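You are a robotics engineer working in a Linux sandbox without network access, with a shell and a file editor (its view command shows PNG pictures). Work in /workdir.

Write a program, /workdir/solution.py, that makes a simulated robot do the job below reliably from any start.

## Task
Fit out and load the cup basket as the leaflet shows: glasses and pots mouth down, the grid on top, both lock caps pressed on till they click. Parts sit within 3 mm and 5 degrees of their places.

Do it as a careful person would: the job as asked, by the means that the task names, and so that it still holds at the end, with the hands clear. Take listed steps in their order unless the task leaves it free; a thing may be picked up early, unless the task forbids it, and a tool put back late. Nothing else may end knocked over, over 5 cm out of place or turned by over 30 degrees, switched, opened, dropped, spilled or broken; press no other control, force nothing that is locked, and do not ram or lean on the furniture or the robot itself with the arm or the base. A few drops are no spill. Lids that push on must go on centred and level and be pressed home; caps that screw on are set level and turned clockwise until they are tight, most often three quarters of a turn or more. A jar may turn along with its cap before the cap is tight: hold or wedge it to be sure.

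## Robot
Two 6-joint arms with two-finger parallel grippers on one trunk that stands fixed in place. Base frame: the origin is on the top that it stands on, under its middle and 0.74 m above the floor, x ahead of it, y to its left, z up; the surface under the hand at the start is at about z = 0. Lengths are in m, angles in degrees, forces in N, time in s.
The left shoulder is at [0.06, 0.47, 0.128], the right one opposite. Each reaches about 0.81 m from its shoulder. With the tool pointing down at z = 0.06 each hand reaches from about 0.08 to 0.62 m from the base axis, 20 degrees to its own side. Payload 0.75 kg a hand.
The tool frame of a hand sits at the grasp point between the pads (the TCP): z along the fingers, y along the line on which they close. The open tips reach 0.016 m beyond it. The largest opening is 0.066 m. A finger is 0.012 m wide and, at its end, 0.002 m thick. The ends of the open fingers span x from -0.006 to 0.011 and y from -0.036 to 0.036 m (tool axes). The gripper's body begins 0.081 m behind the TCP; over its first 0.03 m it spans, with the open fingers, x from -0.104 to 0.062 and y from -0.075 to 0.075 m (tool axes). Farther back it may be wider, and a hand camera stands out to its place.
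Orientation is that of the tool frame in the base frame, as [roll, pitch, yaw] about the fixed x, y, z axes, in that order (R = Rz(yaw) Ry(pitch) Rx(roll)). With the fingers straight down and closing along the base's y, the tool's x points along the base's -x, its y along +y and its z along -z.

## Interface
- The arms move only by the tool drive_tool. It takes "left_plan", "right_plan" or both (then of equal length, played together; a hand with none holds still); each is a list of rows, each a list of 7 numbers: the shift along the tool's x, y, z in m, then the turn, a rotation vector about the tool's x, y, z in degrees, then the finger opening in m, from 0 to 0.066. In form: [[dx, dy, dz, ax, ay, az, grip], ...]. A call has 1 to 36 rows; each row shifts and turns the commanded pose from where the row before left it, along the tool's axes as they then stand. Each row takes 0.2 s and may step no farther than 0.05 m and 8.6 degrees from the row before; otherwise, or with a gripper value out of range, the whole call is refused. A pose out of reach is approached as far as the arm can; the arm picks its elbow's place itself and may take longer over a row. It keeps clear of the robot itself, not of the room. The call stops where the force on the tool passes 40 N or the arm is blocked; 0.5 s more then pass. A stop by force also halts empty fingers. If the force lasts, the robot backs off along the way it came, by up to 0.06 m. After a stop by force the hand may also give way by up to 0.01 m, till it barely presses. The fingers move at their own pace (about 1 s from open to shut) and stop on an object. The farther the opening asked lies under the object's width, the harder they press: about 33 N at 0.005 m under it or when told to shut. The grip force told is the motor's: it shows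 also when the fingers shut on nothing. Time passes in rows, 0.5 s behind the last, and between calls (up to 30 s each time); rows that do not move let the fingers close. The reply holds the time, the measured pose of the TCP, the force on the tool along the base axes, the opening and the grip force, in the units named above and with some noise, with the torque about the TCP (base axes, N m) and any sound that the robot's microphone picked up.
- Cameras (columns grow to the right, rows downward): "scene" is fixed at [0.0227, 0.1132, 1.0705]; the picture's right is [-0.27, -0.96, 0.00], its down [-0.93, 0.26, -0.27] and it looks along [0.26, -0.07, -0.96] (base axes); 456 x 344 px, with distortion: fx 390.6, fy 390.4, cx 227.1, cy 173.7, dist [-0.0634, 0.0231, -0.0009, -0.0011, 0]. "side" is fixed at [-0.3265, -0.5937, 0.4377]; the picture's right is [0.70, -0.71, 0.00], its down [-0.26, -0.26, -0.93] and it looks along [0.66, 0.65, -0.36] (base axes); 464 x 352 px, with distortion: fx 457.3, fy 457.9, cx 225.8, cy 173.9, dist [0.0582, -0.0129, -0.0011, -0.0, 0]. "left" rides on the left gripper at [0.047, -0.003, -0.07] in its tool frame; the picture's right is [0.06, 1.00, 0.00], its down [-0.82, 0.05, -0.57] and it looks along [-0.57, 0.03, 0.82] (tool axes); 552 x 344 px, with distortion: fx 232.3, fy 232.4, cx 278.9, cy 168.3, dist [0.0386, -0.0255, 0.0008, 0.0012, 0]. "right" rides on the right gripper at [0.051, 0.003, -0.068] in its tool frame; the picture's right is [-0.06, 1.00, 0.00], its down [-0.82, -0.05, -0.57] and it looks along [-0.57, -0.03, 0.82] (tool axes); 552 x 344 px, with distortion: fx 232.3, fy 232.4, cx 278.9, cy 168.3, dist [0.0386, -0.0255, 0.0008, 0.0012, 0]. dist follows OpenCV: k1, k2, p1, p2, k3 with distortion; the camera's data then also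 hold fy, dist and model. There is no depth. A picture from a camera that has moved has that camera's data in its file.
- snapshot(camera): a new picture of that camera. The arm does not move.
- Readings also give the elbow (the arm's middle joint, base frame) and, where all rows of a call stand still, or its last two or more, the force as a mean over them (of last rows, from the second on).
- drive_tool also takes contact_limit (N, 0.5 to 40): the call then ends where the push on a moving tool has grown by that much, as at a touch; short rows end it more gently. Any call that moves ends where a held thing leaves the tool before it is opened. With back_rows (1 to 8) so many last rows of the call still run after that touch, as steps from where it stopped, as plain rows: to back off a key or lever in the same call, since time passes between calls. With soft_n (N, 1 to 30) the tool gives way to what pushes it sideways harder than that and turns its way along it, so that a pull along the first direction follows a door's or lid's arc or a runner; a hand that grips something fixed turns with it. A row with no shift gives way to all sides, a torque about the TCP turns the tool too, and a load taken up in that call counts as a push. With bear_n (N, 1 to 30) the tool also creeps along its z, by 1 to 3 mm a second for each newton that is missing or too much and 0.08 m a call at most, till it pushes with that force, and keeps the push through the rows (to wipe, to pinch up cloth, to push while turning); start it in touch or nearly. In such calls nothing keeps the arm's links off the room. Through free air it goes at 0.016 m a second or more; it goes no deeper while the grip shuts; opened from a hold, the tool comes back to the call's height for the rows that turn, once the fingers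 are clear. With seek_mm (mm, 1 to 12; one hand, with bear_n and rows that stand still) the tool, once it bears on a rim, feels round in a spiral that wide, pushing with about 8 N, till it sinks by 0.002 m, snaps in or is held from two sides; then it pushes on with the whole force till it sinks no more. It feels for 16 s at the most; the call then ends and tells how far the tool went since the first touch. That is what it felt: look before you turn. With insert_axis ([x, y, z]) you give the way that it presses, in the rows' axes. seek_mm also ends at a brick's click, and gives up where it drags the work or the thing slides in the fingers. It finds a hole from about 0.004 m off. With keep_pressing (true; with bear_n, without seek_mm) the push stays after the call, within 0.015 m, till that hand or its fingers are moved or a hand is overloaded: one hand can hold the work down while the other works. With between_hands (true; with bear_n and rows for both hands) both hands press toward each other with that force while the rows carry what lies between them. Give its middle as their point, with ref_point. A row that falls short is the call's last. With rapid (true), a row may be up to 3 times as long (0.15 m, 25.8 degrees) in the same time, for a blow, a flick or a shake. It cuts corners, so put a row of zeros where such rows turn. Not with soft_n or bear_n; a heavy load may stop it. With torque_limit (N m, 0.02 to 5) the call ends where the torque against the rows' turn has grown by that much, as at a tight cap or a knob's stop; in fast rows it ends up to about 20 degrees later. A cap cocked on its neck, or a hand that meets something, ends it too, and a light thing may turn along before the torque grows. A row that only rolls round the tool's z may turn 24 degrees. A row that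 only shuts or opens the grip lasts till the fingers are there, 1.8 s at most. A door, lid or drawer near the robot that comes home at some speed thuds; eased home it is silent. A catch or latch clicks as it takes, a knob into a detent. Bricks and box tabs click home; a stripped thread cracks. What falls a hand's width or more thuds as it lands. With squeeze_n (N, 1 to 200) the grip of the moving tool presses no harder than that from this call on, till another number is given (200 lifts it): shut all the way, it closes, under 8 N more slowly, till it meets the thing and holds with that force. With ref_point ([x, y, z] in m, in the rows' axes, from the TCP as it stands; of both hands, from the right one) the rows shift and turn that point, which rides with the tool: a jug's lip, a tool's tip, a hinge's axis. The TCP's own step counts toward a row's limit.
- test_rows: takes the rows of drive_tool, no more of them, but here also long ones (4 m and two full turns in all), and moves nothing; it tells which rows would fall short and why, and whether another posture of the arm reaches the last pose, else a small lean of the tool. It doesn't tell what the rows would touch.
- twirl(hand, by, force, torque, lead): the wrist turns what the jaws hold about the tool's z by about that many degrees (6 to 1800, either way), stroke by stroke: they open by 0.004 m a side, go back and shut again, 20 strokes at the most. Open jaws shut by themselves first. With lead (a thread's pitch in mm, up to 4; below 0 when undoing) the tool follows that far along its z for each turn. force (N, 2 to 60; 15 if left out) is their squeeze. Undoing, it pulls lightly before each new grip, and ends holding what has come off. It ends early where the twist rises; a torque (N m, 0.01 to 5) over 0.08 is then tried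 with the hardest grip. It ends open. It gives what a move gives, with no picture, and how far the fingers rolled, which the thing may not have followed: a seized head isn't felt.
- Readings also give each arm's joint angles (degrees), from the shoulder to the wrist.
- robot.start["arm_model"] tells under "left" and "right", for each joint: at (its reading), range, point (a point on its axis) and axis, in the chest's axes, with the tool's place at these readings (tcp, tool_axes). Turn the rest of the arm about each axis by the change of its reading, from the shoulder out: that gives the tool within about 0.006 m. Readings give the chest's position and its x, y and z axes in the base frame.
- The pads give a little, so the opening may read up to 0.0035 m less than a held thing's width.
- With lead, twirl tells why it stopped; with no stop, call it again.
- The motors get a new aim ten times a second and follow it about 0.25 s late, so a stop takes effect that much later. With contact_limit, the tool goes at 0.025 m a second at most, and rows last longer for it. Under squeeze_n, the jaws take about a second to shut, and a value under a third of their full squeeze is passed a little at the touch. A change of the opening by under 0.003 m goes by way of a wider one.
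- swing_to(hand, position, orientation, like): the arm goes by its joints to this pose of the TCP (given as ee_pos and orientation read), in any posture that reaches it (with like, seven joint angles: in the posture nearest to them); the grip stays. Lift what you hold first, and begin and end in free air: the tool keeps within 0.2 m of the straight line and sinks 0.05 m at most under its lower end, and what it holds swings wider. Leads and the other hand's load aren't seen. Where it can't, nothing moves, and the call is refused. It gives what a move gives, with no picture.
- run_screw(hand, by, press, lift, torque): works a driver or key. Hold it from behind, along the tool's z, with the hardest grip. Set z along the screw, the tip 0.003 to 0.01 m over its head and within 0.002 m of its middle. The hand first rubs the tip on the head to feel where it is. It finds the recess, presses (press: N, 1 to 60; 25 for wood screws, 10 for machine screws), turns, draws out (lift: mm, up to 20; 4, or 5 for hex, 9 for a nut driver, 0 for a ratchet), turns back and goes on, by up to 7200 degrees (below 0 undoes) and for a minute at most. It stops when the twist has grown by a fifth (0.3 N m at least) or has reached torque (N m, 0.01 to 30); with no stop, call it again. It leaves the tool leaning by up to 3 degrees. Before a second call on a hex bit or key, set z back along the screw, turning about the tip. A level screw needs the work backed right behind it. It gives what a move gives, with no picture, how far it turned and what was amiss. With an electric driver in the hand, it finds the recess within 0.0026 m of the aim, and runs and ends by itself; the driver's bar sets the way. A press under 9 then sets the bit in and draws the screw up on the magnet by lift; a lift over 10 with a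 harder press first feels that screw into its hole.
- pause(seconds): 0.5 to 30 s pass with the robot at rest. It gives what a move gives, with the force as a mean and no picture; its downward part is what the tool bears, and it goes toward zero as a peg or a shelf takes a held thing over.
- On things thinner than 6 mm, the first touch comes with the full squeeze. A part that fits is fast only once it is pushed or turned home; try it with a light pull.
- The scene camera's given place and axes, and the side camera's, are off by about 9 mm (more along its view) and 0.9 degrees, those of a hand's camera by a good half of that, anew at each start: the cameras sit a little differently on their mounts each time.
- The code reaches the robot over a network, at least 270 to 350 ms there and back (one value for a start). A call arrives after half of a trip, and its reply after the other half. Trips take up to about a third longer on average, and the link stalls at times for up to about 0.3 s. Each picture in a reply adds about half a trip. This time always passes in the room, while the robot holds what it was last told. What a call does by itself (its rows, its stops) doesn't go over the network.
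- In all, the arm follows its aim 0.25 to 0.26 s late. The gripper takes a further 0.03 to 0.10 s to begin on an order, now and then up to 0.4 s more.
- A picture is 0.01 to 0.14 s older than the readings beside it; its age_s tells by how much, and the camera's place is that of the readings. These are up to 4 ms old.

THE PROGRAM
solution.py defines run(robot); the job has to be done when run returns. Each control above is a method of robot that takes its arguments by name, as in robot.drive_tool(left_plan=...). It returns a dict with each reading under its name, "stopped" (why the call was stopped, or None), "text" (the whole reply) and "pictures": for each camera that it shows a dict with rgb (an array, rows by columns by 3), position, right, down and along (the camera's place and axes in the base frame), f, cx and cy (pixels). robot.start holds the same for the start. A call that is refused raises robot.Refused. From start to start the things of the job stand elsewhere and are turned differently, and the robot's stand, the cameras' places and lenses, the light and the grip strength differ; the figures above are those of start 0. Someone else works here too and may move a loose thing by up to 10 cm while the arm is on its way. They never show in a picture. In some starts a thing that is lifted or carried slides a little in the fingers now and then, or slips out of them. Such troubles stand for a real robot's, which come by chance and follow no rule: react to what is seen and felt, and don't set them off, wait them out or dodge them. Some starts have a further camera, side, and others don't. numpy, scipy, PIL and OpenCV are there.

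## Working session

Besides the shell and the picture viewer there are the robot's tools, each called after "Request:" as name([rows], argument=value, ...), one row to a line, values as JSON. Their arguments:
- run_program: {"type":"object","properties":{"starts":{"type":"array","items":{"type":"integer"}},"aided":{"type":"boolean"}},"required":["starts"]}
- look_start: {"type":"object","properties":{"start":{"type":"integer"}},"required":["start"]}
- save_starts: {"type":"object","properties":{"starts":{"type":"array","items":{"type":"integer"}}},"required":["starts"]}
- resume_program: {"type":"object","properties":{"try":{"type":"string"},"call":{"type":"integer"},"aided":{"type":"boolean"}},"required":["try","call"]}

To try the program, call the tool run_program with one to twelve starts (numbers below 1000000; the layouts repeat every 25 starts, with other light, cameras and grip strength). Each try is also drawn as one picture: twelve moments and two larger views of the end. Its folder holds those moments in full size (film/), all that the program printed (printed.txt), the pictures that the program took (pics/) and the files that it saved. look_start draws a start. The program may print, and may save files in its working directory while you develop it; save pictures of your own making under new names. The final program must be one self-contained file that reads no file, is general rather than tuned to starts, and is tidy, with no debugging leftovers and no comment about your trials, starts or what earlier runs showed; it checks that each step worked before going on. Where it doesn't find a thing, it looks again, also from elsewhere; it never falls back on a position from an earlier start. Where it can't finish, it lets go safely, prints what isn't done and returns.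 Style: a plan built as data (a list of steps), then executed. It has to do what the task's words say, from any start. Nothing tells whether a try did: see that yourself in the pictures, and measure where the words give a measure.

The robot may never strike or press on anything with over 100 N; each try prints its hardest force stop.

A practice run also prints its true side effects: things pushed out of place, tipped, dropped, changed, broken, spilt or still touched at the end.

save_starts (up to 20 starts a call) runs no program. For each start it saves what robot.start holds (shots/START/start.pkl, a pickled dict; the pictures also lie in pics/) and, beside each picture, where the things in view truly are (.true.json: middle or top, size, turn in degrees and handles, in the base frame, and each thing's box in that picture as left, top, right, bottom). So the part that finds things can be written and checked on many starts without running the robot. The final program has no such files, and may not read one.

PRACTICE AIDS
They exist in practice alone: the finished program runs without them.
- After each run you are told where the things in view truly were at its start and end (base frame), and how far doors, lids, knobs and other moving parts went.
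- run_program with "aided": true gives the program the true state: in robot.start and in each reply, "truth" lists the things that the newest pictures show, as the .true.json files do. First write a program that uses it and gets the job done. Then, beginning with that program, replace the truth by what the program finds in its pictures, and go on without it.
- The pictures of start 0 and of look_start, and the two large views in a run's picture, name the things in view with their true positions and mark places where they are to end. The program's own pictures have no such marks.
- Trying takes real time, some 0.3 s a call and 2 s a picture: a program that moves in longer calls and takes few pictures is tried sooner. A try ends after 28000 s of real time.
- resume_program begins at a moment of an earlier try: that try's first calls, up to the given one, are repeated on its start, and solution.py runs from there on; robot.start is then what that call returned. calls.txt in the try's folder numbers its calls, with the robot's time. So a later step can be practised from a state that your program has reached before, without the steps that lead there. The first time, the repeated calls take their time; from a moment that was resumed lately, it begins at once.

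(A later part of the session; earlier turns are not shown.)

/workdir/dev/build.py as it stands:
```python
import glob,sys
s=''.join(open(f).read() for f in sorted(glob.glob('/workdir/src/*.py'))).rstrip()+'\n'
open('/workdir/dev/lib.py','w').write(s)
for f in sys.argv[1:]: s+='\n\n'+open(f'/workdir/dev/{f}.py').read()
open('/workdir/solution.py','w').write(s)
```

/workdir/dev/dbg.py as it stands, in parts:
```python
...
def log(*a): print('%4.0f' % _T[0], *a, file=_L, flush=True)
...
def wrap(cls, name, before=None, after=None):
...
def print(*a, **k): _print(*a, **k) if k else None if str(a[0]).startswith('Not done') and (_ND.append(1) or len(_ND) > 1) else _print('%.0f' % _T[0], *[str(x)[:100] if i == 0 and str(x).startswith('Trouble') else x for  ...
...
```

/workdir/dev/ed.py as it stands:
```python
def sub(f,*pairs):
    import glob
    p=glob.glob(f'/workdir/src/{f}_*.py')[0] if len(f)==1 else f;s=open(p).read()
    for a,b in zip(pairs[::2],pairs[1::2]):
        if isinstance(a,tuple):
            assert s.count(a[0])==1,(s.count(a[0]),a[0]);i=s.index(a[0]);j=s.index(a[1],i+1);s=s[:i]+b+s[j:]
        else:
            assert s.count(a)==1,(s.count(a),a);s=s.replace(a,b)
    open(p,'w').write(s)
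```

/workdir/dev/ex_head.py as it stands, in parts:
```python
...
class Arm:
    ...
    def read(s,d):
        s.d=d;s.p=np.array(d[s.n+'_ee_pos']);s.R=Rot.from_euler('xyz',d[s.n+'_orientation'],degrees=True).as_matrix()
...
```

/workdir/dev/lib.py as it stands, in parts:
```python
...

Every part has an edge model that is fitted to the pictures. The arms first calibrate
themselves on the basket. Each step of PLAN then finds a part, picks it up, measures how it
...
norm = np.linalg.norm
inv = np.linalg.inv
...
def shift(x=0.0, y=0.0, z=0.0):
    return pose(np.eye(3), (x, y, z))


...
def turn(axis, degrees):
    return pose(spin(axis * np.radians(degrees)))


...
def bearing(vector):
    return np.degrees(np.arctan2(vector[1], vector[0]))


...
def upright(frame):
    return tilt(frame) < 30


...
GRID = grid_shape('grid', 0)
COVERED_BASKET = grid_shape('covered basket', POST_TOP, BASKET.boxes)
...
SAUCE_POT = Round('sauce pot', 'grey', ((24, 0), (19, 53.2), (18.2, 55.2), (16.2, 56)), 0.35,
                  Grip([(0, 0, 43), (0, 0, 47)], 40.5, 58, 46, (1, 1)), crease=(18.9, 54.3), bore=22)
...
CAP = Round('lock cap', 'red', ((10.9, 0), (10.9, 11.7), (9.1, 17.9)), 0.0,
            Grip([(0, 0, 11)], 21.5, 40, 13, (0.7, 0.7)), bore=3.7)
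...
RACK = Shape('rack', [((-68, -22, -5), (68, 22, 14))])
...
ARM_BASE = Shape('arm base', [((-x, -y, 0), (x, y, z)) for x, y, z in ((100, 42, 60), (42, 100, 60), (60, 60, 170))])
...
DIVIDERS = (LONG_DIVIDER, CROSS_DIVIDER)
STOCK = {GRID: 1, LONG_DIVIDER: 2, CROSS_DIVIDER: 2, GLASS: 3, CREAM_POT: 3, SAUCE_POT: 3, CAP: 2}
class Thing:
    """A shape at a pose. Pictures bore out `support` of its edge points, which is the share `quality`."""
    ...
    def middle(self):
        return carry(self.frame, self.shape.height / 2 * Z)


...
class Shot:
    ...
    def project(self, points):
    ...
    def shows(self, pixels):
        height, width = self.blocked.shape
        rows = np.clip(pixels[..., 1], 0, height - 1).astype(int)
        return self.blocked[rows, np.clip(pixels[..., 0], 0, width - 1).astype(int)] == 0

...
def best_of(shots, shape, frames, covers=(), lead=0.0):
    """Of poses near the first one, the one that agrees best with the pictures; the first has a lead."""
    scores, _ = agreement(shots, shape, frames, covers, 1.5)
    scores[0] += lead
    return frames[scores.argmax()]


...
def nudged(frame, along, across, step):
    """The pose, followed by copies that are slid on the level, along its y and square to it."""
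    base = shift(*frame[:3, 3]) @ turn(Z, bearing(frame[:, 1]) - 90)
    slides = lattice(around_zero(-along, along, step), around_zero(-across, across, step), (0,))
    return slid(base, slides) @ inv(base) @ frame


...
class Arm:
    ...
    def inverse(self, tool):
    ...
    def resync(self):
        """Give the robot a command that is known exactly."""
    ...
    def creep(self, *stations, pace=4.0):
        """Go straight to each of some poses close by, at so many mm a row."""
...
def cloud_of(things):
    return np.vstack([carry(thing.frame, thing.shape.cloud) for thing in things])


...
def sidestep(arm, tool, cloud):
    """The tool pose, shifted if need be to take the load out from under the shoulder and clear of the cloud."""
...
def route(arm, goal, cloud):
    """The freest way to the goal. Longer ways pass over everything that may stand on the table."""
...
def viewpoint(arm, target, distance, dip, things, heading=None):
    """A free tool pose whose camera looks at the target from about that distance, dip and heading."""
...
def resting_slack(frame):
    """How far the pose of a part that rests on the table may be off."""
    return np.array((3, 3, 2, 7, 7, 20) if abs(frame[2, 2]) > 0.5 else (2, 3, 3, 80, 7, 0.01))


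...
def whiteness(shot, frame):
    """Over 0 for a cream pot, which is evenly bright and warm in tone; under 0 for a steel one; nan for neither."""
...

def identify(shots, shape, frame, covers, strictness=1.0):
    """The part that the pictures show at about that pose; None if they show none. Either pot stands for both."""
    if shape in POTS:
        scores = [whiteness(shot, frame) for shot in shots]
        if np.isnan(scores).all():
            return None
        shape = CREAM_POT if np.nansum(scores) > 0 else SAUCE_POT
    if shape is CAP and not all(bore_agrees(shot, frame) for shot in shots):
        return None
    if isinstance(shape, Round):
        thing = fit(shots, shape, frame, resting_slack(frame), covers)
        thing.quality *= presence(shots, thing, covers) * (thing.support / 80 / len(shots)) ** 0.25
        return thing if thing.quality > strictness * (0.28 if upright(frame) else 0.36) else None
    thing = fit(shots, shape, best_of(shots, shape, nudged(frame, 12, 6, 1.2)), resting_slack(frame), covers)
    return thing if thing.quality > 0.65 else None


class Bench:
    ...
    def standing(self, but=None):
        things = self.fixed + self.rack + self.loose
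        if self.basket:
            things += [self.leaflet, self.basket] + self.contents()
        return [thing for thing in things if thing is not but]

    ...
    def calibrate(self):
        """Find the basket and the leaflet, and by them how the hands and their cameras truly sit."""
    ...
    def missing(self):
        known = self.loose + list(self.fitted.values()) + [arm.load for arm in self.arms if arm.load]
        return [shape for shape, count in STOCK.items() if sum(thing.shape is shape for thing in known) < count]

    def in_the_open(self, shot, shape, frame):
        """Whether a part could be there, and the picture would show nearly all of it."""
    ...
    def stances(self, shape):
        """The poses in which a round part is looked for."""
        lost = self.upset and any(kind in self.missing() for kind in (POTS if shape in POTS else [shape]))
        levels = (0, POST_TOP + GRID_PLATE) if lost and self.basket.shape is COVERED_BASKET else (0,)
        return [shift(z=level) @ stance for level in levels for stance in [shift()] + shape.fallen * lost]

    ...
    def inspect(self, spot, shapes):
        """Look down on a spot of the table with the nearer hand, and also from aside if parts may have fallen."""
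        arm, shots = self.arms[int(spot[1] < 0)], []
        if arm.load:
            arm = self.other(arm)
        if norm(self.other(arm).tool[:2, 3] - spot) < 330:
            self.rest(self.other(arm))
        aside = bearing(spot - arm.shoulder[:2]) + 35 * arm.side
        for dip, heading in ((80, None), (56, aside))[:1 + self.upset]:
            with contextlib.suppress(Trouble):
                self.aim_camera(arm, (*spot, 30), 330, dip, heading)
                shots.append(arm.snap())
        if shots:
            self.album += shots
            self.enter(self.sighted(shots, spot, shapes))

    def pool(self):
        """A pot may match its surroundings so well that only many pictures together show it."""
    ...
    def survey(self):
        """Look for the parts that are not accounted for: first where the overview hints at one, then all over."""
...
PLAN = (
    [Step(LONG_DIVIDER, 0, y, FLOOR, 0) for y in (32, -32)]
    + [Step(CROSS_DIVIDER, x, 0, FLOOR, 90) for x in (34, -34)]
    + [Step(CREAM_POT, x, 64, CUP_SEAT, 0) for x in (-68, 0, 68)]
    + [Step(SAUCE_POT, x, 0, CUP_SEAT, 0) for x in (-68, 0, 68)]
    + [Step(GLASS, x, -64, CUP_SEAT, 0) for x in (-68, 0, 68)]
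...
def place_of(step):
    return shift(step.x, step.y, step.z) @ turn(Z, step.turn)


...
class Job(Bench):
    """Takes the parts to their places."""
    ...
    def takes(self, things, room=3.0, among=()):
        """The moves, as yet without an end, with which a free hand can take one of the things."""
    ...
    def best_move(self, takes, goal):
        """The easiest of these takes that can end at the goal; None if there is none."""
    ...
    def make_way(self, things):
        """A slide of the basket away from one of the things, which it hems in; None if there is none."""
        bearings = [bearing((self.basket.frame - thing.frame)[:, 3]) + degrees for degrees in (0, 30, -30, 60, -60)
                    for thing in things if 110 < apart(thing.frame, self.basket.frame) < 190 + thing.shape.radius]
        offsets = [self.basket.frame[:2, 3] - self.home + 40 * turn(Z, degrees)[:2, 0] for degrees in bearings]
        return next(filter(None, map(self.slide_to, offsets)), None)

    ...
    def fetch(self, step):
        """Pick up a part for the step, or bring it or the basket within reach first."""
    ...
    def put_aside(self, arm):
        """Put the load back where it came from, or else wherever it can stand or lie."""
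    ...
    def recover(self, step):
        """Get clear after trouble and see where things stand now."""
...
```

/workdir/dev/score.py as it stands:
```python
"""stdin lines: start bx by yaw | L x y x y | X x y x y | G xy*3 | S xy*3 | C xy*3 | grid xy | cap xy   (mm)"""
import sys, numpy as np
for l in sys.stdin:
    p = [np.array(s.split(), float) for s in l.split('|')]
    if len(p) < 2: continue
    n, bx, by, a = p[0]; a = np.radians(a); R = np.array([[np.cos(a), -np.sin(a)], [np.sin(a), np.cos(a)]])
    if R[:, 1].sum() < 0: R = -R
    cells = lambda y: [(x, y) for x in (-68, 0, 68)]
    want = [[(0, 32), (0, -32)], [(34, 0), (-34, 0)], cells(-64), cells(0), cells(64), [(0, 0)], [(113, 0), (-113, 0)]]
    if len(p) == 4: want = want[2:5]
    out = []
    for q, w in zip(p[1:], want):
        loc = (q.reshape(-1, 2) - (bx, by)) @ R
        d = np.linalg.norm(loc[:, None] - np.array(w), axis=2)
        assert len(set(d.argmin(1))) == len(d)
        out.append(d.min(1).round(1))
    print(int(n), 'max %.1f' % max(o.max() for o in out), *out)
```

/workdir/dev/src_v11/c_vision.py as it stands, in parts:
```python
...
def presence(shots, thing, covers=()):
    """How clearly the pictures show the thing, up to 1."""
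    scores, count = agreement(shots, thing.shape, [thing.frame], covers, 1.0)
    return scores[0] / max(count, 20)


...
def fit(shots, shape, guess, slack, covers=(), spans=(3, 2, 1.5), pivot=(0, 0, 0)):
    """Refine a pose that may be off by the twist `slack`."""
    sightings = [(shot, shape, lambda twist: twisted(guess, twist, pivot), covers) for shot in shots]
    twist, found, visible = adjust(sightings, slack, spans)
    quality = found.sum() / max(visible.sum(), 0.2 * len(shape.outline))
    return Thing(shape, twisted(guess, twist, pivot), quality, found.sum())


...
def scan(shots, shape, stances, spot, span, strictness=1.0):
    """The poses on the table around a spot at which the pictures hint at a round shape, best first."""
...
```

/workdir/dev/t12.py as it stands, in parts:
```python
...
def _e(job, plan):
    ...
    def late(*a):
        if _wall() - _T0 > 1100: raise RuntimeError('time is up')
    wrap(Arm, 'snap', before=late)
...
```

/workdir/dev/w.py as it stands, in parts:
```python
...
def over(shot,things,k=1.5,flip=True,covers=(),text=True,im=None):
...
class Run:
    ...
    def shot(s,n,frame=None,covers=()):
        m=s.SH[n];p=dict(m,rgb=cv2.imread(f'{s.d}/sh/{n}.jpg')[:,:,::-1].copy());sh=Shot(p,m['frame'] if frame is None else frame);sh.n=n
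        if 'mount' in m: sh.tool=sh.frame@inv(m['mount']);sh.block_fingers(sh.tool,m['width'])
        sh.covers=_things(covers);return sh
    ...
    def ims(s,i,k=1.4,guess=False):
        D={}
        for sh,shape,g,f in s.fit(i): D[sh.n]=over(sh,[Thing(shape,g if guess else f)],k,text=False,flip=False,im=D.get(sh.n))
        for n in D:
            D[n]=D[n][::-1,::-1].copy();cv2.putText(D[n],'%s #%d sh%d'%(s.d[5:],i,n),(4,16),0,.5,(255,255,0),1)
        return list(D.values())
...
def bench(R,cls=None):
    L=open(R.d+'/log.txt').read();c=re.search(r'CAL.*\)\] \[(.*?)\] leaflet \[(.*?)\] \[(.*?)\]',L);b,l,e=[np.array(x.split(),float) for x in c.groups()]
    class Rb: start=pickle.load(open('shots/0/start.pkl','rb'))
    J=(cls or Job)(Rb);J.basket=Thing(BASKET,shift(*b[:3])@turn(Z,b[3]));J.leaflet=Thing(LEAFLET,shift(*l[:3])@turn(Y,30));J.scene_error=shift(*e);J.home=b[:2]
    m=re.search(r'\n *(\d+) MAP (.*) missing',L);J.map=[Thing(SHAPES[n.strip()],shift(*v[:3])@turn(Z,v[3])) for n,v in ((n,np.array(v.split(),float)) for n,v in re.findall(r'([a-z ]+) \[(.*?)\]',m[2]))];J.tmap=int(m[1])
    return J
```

```bash
cd /workdir; echo "23 341.5 92.5 -80|266 148 279 81 290 16|340 92 353 26 330 160|393 171 416 38 405 105" | python3 dev/score.py; grep "MAP" runs/056_start23/log.txt | grep -o "^ *[0-9]* \|lock cap [^;]*\|missing.*" | tr '\n' ' '; echo; grep "SLIDE\|TROUBLE\|RELAY\|pick .* \(basket\|cap\|grid\)" runs/056_start23/log.txt | cut -c1-170;  ./lg 056_start23 1800 1890 | grep CHECK; echo == 183; grep "pick\|RELAY\|TROUBLE\|LAID\|grip right 0" runs/056_start183/log.txt | cut -c1-150; for s in 180 181 184; do echo == $s; grep "pick\|TROUBLE\|LAID\|grip .* 0 " runs/056_start$s/log.txt | cut -c1-130 | grep -A1 "lean 90" | grep -v "^--" | tail -8; done
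```

```text
23 max 1.6 [0.8 0.7 1.6] [1.6 0.6 0.6] [0.5 1.4 1.5]
 281  lock cap [225. -57.   1.  -0.] 0.83 lock cap [520. -31.   0.   0.] 0.80 missing [] 1453  lock cap [224. -58.   3.  -0.] 0.81 lock cap [518. -29.   2.  -0.] 0.73 missing [] 
 546 RELAY right [170.   0.   2.]
 661 TROUBLE a cream pot does not sit right
 856 TROUBLE the right arm stopped: stopped in row 2 (right hand): the held thing left the tool; the commanded pose is now the measured one
 964 TROUBLE a sauce pot is not made out in its place
1555 RELAY right [200.  60.   2.]
1797 SLIDE [-33.1  22.4]
1804   pick left basket [371.9  69.6   2.   96.5   0. ] lean 10 at [113.   0.  58.] cost 6.2
1842   pick right lock cap [518.  -29.1   1.7  45.    0. ] lean 20 at [ 0.  0. 11.] cost 10.4
1857 RELAY right [140. -60.   2.]
1882 TROUBLE a cream pot does not sit right, a sauce pot does not sit right, a sauce pot does not sit right, a shot glass does not sit right, a shot glass does not sit ri
2160 TROUBLE a shot glass does not sit right
2236   pick left grid [299.2 353.3   3.3 -96.5   0.5] lean 0 at [ 0.  0. 17.] cost 7.4
2284   pick left lock cap [140. -60.   2. -90.   0.] lean 0 at [ 0.  0. 11.] cost 13.7
2344   pick right lock cap [223.9 -57.9   3.2  30.    0.1] lean 10 at [ 0.  0. 11.] cost 14.9
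1882   CHECK cream pot [ 0.7  0.4 -0.1 -1.   0.7  2. ] True
1882   CHECK cream pot [ 0.5  1.3 -0.1  3.6 -1.9  0.2] True
1882   CHECK cream pot [ 0.3  4.5 -0.1  3.7 -2.3  0.2] False
1882   CHECK sauce pot [  0.3   0.8   0.1 -13.1  14.7   0.1] True
1882   CHECK sauce pot [-0.   1.8  0.1 -7.8 16.3 -0.1] False
1882   CHECK sauce pot [  3.2   3.1  -0.  -16.1   1.2   0.4] False
1882   CHECK shot glass [ 1.3  0.8  0.4 17.9 17.2 -1.6] True
1882   CHECK shot glass [ 2.   3.6  0.3 15.6  6.2  0.5] False
1882   CHECK shot glass [  2.3   3.3   0.1 -15.1  -2.5   0.4] False
== 183
 112   pick right sauce pot [ 464.3 -304.1    1.6  105.     0.3] lean 65 at [ 0.   0.  36.4] cost 25.0
 127    grip right 0 41.3 F [-1.1  0.6  4.3]
 130 RELAY right [172.    0.   25.9]
 151   pick right sauce pot [172.    0.   25.9  88.6  95.4] lean 90 at [ 0.   7.2 28. ] cost 34.4
 168    grip right 0 53.7 F [ 1.   5.1 -0.5]
 202 LAID base
 326 TROUBLE a sauce pot is not made out in its place
== 180
 177   pick right shot glass [109.2  90.   25.9  88.2  96.6] lean 90 at [ 9.6  9.7 30.8] cost 67.7
 193    grip right 0 61.0 F [ 0.1  2.6 -0.2]
 414   pick right shot glass [ 148.3 -261.7   25.9  -45.    96.6] lean 90 at [-9.6 -7.2 30.8] cost 44.0
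 431    grip right 0 60.4 F [-0.2 -0.6  2.1]
 573   pick right shot glass [ 182.1  115.    25.1 -179.9   96.8] lean 90 at [ 0.  -7.2 30.8] cost 47.9
 589    grip right 0 59.2 F [-0.9 -6.2  1.5]
 736   pick right shot glass [ 251.7 -201.7   25.9   45.    96.6] lean 90 at [-9.6 -7.2 30.8] cost 37.1
 756    grip right 0 60.4 F [-0.4 -0.8  1.7]
== 181
 205   pick left cream pot [190.5 -39.5  25.9 133.6  95.3] lean 90 at [ 0.  -7.2 29.1] cost 31.4
 220    grip left 0 55.4 F [-0.7 -2.1  4.6]
 337   pick right cream pot [222.7  69.9  26.2 167.   95.6] lean 90 at [ 0.  -7.2 29.1] cost 30.9
 352    grip right 0 55.4 F [-0.3 -0.2  4.4]
 634   pick right sauce pot [142.  -90.   25.9 -91.4  95.4] lean 90 at [ 0.  -7.2 28. ] cost 37.7
 652    grip right 0 53.0 F [-0.5  0.2  5.3]
 764   pick right sauce pot [211.2  15.2  24.2 169.6  95.4] lean 90 at [ 0.  -7.2 28. ] cost 35.6
 797    grip right 0 53.7 F [-0.1  0.7  3.3]
== 184
 196   pick left sauce pot [172.    0.   25.9  90.   95.4] lean 90 at [ 0.   7.2 28. ] cost 37.8
 212    grip left 0 53.2 F [-0.5 -0.9  5.7]
 430   pick left sauce pot [245.   30.4  23.3 174.3  94.7] lean 90 at [ 0.   7.2 28. ] cost 34.8
 458    grip left 0 53.5 F [-1.5  3.5  0.6]
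 581   pick right cream pot [170.9   0.   25.9 -90.   95.3] lean 90 at [ 0.  -7.2 29.1] cost 36.8
 601    grip right 0 55.5 F [ 1.4  3.  -0.5]
```

```bash
cd /workdir && cat > /tmp/p.py <<'EOF'
from w import *
R=Run('056_start183');J=bench(R);J.last_fall=shift(94,-343);ims=[]
J.loose=[x for x in J.map if x.shape is not SAUCE_POT]
ns=sorted({s[0] for x in R.F if x['who']=='identify' and 202<x['t'] for s in x['S']})
for n in ns:
    s=R.shot(n);u=s.project(np.array([[110,-350,22.]]))
    if s.shows(u).all():
        im=np.pad(s.picture['rgb'],((80,80),(80,80),(0,0)));x,y=u[0].astype(int);im=cv2.resize(im[y:y+160,x:x+160][::-1,::-1],None,fx=1.6,fy=1.6).copy();cv2.putText(im,str(n),(3,14),0,.5,(255,255,0));ims.append(im)
print(len(ims));ims=(ims+[ims[0]*0]*12)[:12]
cv2.imwrite('/tmp/v.png',np.vstack([np.hstack(ims[:6]),np.hstack(ims[6:])])[:,:,::-1])
EOF
timeout 250 ./py /tmp/p.py
```

```text
10
```

View /tmp/v.png

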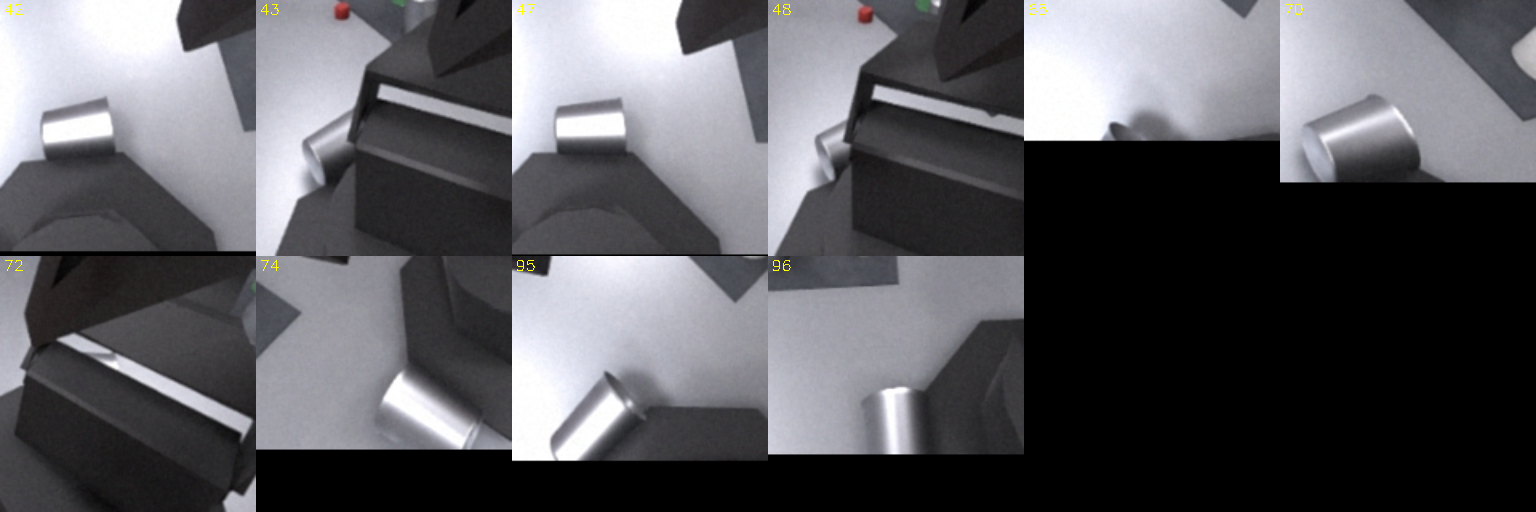

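```bash
cd /workdir && cat > /tmp/e.py <<'EOF'
from ed import sub
sub('f','''        aside = bearing(spot - arm.shoulder[:2]) + 35 * arm.side
''','''        outward = spot - arm.shoulder[:2]
        aside = bearing(outward) + arm.side * np.interp(norm(outward), (190, 320), (80, 35))
''')
EOF
./py /tmp/e.py; cat > dev/t14.py <<'EOF'
_init = Job.__init__
def _i(job, robot):
    robot.start.update({k: v for k, v in robot.pause(seconds=0.5).items()})
    robot.start['pictures'] = {n: robot.snapshot(camera=n)['pictures'][n] for n in ('left', 'right')}
    _init(job, robot)
Job.__init__ = _i
def _wall(): open('tick', 'w').close(); return os.stat('tick').st_mtime
_T0 = _wall()
def late(*a):
    if _wall() - _T0 > 480: raise RuntimeError('time is up')
wrap(Arm, 'snap', before=late)
def _e(job, plan):
    a = job.arms[1]; fall = shift(20, 25) @ a.tool; a.resync(); a.creep(shift(20, 40, 90) @ a.tool)
    job.calibrate(); job.home = job.basket.frame[:2, 3]
    STOCK[KIND] -= 1; job.survey(); STOCK[KIND] += 1
    job.doubted = job.last_fall = fall; troubled = True; job.rummage = lambda: None
    step = next(s for s in PLAN if s.shape is KIND)
    for k in range(8):
        try:
            if troubled: job.recover(step)
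            else:
                down = [t for t in job.loose if not upright(t.frame)]
                held = [a for a in job.arms if a.load]
                if held: job.put_aside(held[0]); continue
                if not down: break
                keep = job.takes
                job.takes = lambda things, **k: keep([t for t in things if t in down] or things, **k)
                try: job.fetch(step)
                finally: del job.takes
            troubled = False
        except Trouble as t: print('Trouble', str(t)[:90]); troubled = True
    print('done', k, [m.name for m in job.missing()])
Job.execute = _e
KIND = SAUCE_POT
EOF
python3 dev/build.py dbg t14; awk '$2>197 && $2<210' runs/056_start183/calls.txt;  awk '$2>778 && $2<788' runs/056_start180/calls.txt; ./py -c "
from w import *
R=Run('056_start183');J=bench(R);a=J.arms[1]
for spot in [(110,-350),(180,-420),(60,-340),(200,-300),(190,-500),(170,-340),(300,-340)]:
    o=np.array(spot)-a.shoulder[:2];t=viewpoint(a,np.r_[spot,30.],330,56,J.standing(),bearing(o)+a.side*np.interp(norm(o),(190,320),(80,35)));print(spot,(t@a.mount)[:3,3].round(),np.degrees(a.inverse(t)).round())
"
```

```text
91 198.4 s drive_tool
92 200.7 s drive_tool
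93 202.2 s drive_tool
94 205.1 s drive_tool
95 209.7 s drive_tool
278 778.8 s drive_tool
279 781.0 s drive_tool
280 782.5 s drive_tool
281 785.1 s drive_tool
(110, -350) [ -83. -335.  297.] [136. 111. 106. -13. 109. 138.]
(180, -420) [  54. -273.  297.] [ 92. 111. 106. -13. 109. 138.]
(60, -340) [-124. -400.  297.] [159. 111. 106. -13. 109. 138.]
(200, -300) [  19. -229.  297.] [ 99. 101. 100. -17. 101. 118.]
(190, -500) [ 173. -307.  297.] [ 55. 110. 106. -13. 109. 137.]
(170, -340) [ -10. -267.  297.] [108. 107. 104. -15. 105. 128.]
(300, -340) [ 117. -275.  297.] [ 72. 109. 105. -19.  94.  91.]
```

Request:
resume_program(try="056_start183", call=93, aided=true)

```text
start 183: the program ran to its end; ended at 665 s after 172 calls; force stops 0; side effects: none; picture: runs/057_start183/film.png
truly, at the start (base frame, m): 
truly, at the end (base frame, m): 
665 pect
    shots.append(arm.snap())
                 ~~~~~~~~^^
  File "solution.py", line 2122, in g
    if before: before(*a, **k)
               ~~~~~~^^^^^^^^^
  File "solution.py", line 2189, in late
    if _wall() - _T0 > 480: raise RuntimeError('time is up')
                            ^^^^^^^^^^^^^^^^^^^^^^^^^^^^^^^^
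RuntimeError: time is up

665 end t=665 cpu=145 shots=84
```

```bash
cd /workdir; grep "pick\|RELAY\|TROUBLE\|LAID\|grip .* 0 \|settle" runs/057_start183/log.txt | cut -c1-150
```

```text
 331 TROUBLE a sauce pot is not made out in its place
```

```bash
cd /workdir && cat > /tmp/p.py <<'EOF'
from w import *
R=Run('057_start183');J=bench(R);J.last_fall=shift(94,-343);ims=[]
J.loose=[x for x in J.map if x.shape is not SAUCE_POT]
ns=sorted({s[0] for x in R.F if x['who']=='identify' and J.tmap<x['t'] for s in x['S']});print(J.tmap,ns[:6])
shots=[R.shot(n) for n in ns[:2]]
H=list(itertools.islice(scan(shots,SAUCE_POT,J.stances(SAUCE_POT),np.array([95.,-345]),40),3))
for f in H:
    g=fit(shots,SAUCE_POT,f,resting_slack(f));print(g.middle,bearing(g.frame[:,2]),g.quality,g.support,presence(shots,g),[J.in_the_open(s,SAUCE_POT,f) for s in shots],[whiteness(s,f) for s in shots],identify(shots,SAUCE_POT,f,[]))
g=fit(shots,SAUCE_POT,H[0],resting_slack(H[0]))
for s in shots:
    q=fit([s],SAUCE_POT,g.frame,resting_slack(g.frame));print(q.middle,q.quality,presence([s],q))
    im=over(s,[g],4,text=False,flip=False);x,y=(4*s.project(g.middle[None])[0]).astype(int);ims.append(np.pad(im,((200,200),(200,200),(0,0)))[y:y+400,x:x+400])
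cv2.imwrite('/tmp/v.png',np.hstack(ims)[:,:,::-1])
EOF
timeout 250 ./py /tmp/p.py; sed -n '/    def agreement/,/^def /p' src/c_vision.py | head -60
```

```text
304 [33, 34, 38, 39, 40, 41]
[  69.21 -340.15   23.28] 178.2786977240115 0.3865979381443299 75 0.2972486338100004 [True, True] [np.float64(-1.3748722917898573), np.float64(-4.513292560331118)] None
[  80.22 -392.9    22.84] 94.24606822487597 0.2545454545454545 42 0.3787073092395594 [np.False_, np.False_] [np.float64(-15.300526563461833), np.float64(-18.930314149317514)] None
[  59.14 -388.76   30.26] 85.86126256828108 0.32919254658385094 53 0.3542916907153879 [np.False_, np.False_] [np.float64(-15.224567395220397), np.float64(-19.491119096033042)] None
[  69.48 -341.82   19.96] 0.5567010309278351 0.3399185811746514
[  71.69 -339.87   21.11] 0.38144329896907214 0.26104714442413596
    def agreement(self, colour, rows, frames, blur):
        """How well an edge table agrees with the picture at poses near the first one, summed over its rows."""
        if not len(rows):
            return np.zeros(len(frames))
        ways = unsigned(self.trace(rows, frames[0])[1] @ (1, 1j), colour)
        pixels = self.project(rows[:, :3] @ frames[:, :3, :3].transpose(0, 2, 1) + frames[:, None, :3, 3])
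        values = sample(self.field(colour, blur), pixels)
        return values[..., 0] @ ways.real + values[..., 1] @ ways.imag

    def edge_offsets(self, colour, pixels, normals, span):
        """How far along each normal the likeliest edge lies (pixels); nan where there is none."""
        steps = np.arange(-span - 1, span + 1.01, 0.5)
        probes = pixels[:, None] + steps[:, None] * normals[:, None]
        sideways = (normals[:, ::-1] * (1, -1))[:, None]
        profile = sum(sample(self.channel(colour), probes + k * sideways) for k in (-1, 0, 1)) / 3
        fall = profile[:, :-2] - profile[:, 2:]
        if colour == 'grey':
            fall = abs(fall)
        before, here, after, steps = fall[:, :-2], fall[:, 1:-1], fall[:, 2:], steps[2:-2]
        merit = np.where((here >= before) & (here > after) & (here > 2.5), here, 0) ** 0.5
        best = (np.arange(len(pixels)), (merit * np.exp(-0.5 * (steps / span) ** 2)).argmax(1))
        bend = np.minimum(before[best] - 2 * here[best] + after[best], -1e-6)
        return np.where(merit[best] > 0, steps[best[1]] + 0.25 * (before[best] - after[best]) / bend, np.nan)


def outward_normals(tangents, outward):
```

View /tmp/v.png

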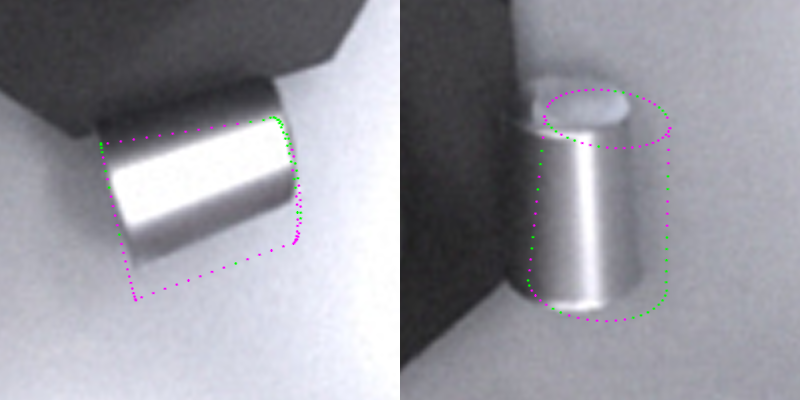

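```bash
cd /workdir && cat > /tmp/p.py <<'EOF'
from w import *
R=Run('057_start183');J=bench(R);J.last_fall=shift(94,-343);ims=[]
J.loose=list(J.map);print([m.name for m in J.missing()])
ns=sorted({s[0] for x in R.F if x['who']=='identify' and J.tmap<x['t'] for s in x['S']})
A=[R.shot(n) for n in ns]
G=np.concatenate([nudged(shift(68,-349,1)@turn(Z,a)@SAUCE_POT.fallen[0],4,4,1) for a in range(170,191,3)])
V=[s for s in A if J.in_the_open(s,SAUCE_POT,G[0])]
for s in V[:8]:
    f=best_of([s],SAUCE_POT,G);q=fit([s],SAUCE_POT,f,resting_slack(f));print(s.n,q.middle,round(bearing(q.frame[:,2])),round(q.quality,2),round(presence([s],q),2))
    im=over(s,[q],3,text=False,flip=False);x,y=(3*s.project(q.middle[None])[0]).astype(int);ims.append(np.pad(im,((130,130),(130,130),(0,0)))[y:y+260,x:x+260])
for S in (V[:2],V):
    f=best_of(S,SAUCE_POT,G);t=identify(S,SAUCE_POT,f,[],.1);print(t.middle,t.quality,presence(S,t))
cv2.imwrite('/tmp/v.png',np.hstack(ims)[:,:,::-1])
J.album=A;t0=time.time();J.pool();print([(x.shape.name,x.middle.round(),round(x.quality,2)) for x in J.loose if x.shape is SAUCE_POT],time.time()-t0)
EOF
timeout 280 ./py /tmp/p.py
```

```text
['sauce pot']
33 [  68.46 -350.39   18.84] -179 0.82 0.48
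34 [  67.6  -347.15   20.69] -170 0.43 0.3
[  68.09 -348.4    19.13] 0.16542393339015699 0.3355812884125883
[  68.09 -348.4    19.13] 0.16542393339015699 0.3355812884125883
[('sauce pot', array([ 259., -219.,   30.]), np.float64(0.57)), ('sauce pot', array([ 374., -140.,   30.]), np.float64(0.43)), ('sauce pot', array([  69., -350.,   19.]), np.float64(0.27))] 94.95438551902771
```

View /tmp/v.png

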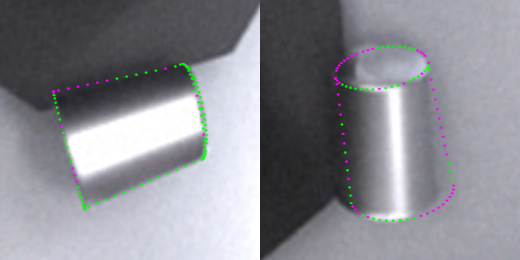

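```bash
cd /workdir && ./py -c "
from ed import sub
sub('dev/t14.py','job.doubted = job.last_fall = fall; troubled = True;','job.last_fall = fall; troubled = False; job.loose.append(Thing(KIND, shift(69, -350, 0) @ turn(Z, 180) @ KIND.fallen[0]));','> 480','> 330')" && python3 dev/build.py dbg t14
```

```text
(no output)
```

Request:
resume_program(try="056_start183", call=93, aided=true)

```text
start 183: the program ran to its end; ended at 422 s after 105 calls; force stops 0; side effects: none; picture: runs/058_start183/film.png
truly, at the start (base frame, m): 
truly, at the end (base frame, m): 
412 done 2 []
422 Not done: the long divider at x = 0, y = 32 mm in the basket.
422 end t=422 cpu=32 shots=38
```

```bash
cd /workdir; grep "pick\|RELAY\|TROUBLE\|LAID\|grip .* 0 \|settle\|presence" runs/058_start183/log.txt | cut -c1-150
```

```text
 315   pick right sauce pot [  97.  -350.    23.9  -93.1   95.4] lean 90 at [ 0.   7.2 28. ] cost 35.3
 318     presence sauce pot 0.50
 322    settle right [-1.6 -0.2 -1.2 -5.  -7.4  5.9] F [-0.5  3.8 -0.6]
 322     presence sauce pot 0.30
 325    settle right [-0.7 -0.1 -0.4  0.5 -4.   0.5] F [1.1 0.2 0.2]
 330    settle right [ 0.3  0.2  0.1  2.   2.2 -2.1] F [-0.5 -1.2  0.6]
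 332    grip right 0 57.9 F [-0.5 -1.9  0.2]
 335 RELAY right [172.    0.   25.9]
 351    settle right [-0.4 -0.6  1.   3.  -0.9 -6. ] F [ 2.3  6.7 -1.2]
 369   pick left sauce pot [172.    0.   25.9 180.   95.4] lean 65 at [ 0.   0.  36.4] cost 26.2
 373     presence sauce pot 0.63
 377    settle left [ 1.4  1.3 -0.9 -4.4 -5.1  2.3] F [ 4.8 -6.5 -0.7]
 377     presence sauce pot 0.74
 380    settle left [-1.3  0.  -0.1  2.3 -5.   1.2] F [ 2.1 -4.   0.4]
 384    settle left [-1.  -0.  -0.  -1.2 -1.1  0.7] F [ 1.4 -0.8  0.2]
 386    grip left 0 41.3 F [ 0.1 -1.1  1.4]
 388 RELAY left [110.   0.   2.]
 404    settle left [ 1.   0.2 -0.3  2.3  5.8  1. ] F [ 2.5 -4.8 -2.9]
```

```bash
cd /workdir && python3 dev/build.py && python3 dev/lint.py; cat > /tmp/p.py <<'EOF'
from w import *
import lib
seen={}
for d in sorted(glob.glob('runs/0[2-5]*/fits.pkl')):
    n=d.split('/')[1];L=open(f'runs/{n}/log.txt').read()
    if ' MAP ' in L and n[:3] in('024','030','033','035','037','043','051','054'): seen[int(n.split('start')[1])%25]=n
new=ARM_BASE.cloud;import lib_v10;old=lib_v10.ARM_BASE.cloud
for k,n in sorted(seen.items()):
    class R: d='runs/'+n
    try: J=bench(R)
    except Exception as e: print(k,n,'skip');continue
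    J.loose=list(J.map);J.rack=[Thing(RACK,t.frame) for t in J.map if t.shape in DIVIDERS]
    walls=J.fixed+J.rack+[J.leaflet,Thing(COVERED_BASKET,J.basket.frame)]
    hem=[(c.frame[:2,3].round().tolist(),len(J.takes([c])),bool(J.make_way([c]))) for c in J.loose if c.shape is CAP and not J.takes([c],among=walls)]
    out=[]
    for cl in (old,new):
        ARM_BASE.cloud=cl;J.loose=list(J.map);a=J.arms[0];a.load=None
        nt=sum(not J.takes([t],among=J.fixed) for t in J.loose)
        J.loose=[t for t in J.map if t.shape in (GRID,CAP)];g=[t for t in J.loose if t.shape is GRID];goal=J.basket.frame@place_of(PLAN[13])
        mv=J.best_move(J.takes(g),goal);r=None
        if mv:
            a=mv.arm;a.load=Thing(GRID,inv(mv.take.tool));a.width=12;T=shift(z=23)@mv.take.frame@mv.take.tool;J.loose=[t for t in J.loose if t.shape is CAP];C=cloud_of(J.standing())
            T2=sidestep(a,shift(z=25)@T,C);a.joints=a.inverse(T2)
            try: r=(len(route(a,shift(z=79)@mv.leave.frame@mv.leave.tool,C)),(T2-T)[:2,3].round().tolist())
            except Trouble as e: r=str(e)
            a.load=None
        out.append((nt,mv and round(mv.cost,1).item(),r))
    print(k,n,hem,out[0],'=' if out[0]==out[1] else out[1])
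EOF
timeout 400 ./py /tmp/p.py
```

```text
unused def run
local edges {'eye'}
local width_in {'tool'}
undefined set()
2111 lines; >120: 0 >130: 0
0 051_start150 [] (0, 6.0, (15, [50.0, 0.0])) (0, 6.1, (15, [50.0, 0.0]))
1 051_start151 [] (0, 11.3, (37, [10.0, -30.0])) =
2 051_start152 [] (0, 17.5, (18, [0.0, 0.0])) =
3 051_start153 [] (0, 7.2, (22, [10.0, 0.0])) =
4 051_start154 [] (0, 6.8, (14, [50.0, -20.0])) (0, 6.7, (14, [50.0, -20.0]))
5 054_start180 [] (0, 6.7, (18, [70.0, -30.0])) =
6 054_start181 [] (0, 5.7, (21, [-80.0, -40.0])) (0, 6.0, (21, [-80.0, -40.0]))
7 035_start107 [] (0, 12.9, (17, [0.0, -20.0])) (0, 13.0, (17, [0.0, -20.0]))
8 054_start183 [] (0, 6.4, (18, [0.0, 0.0])) =
9 054_start184 [] (0, 7.3, (15, [10.0, 0.0])) =
10 051_start160 [] (0, 7.9, (18, [20.0, -20.0])) =
11 051_start161 [] (0, 13.7, (21, [0.0, 0.0])) =
12 051_start162 [] (0, 11.7, (24, [0.0, 0.0])) =
13 051_start163 [] (0, 6.9, (21, [20.0, -10.0])) =
14 051_start164 [] (0, 7.4, (15, [0.0, 0.0])) =
15 051_start165 [] (0, 8.4, (20, [0.0, -60.0])) (0, 8.8, (20, [0.0, -60.0]))
16 054_start191 [] (0, 7.0, (14, [-40.0, -60.0])) =
17 051_start167 [] (0, 9.6, (16, [0.0, 0.0])) =
18 037_start118 [] (0, 7.1, (19, [10.0, -40.0])) =
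19 037_start119 [] (0, 10.8, (16, [0.0, 0.0])) =
23 054_start23 [([520.0, -32.0], 0, True)] (0, 6.8, (15, [0.0, 0.0])) =
```

```bash
cd /workdir && cp -r src dev/src_v12 && python3 dev/build.py && cmp solution.py dev/lib.py
```

```text
(no output)
```

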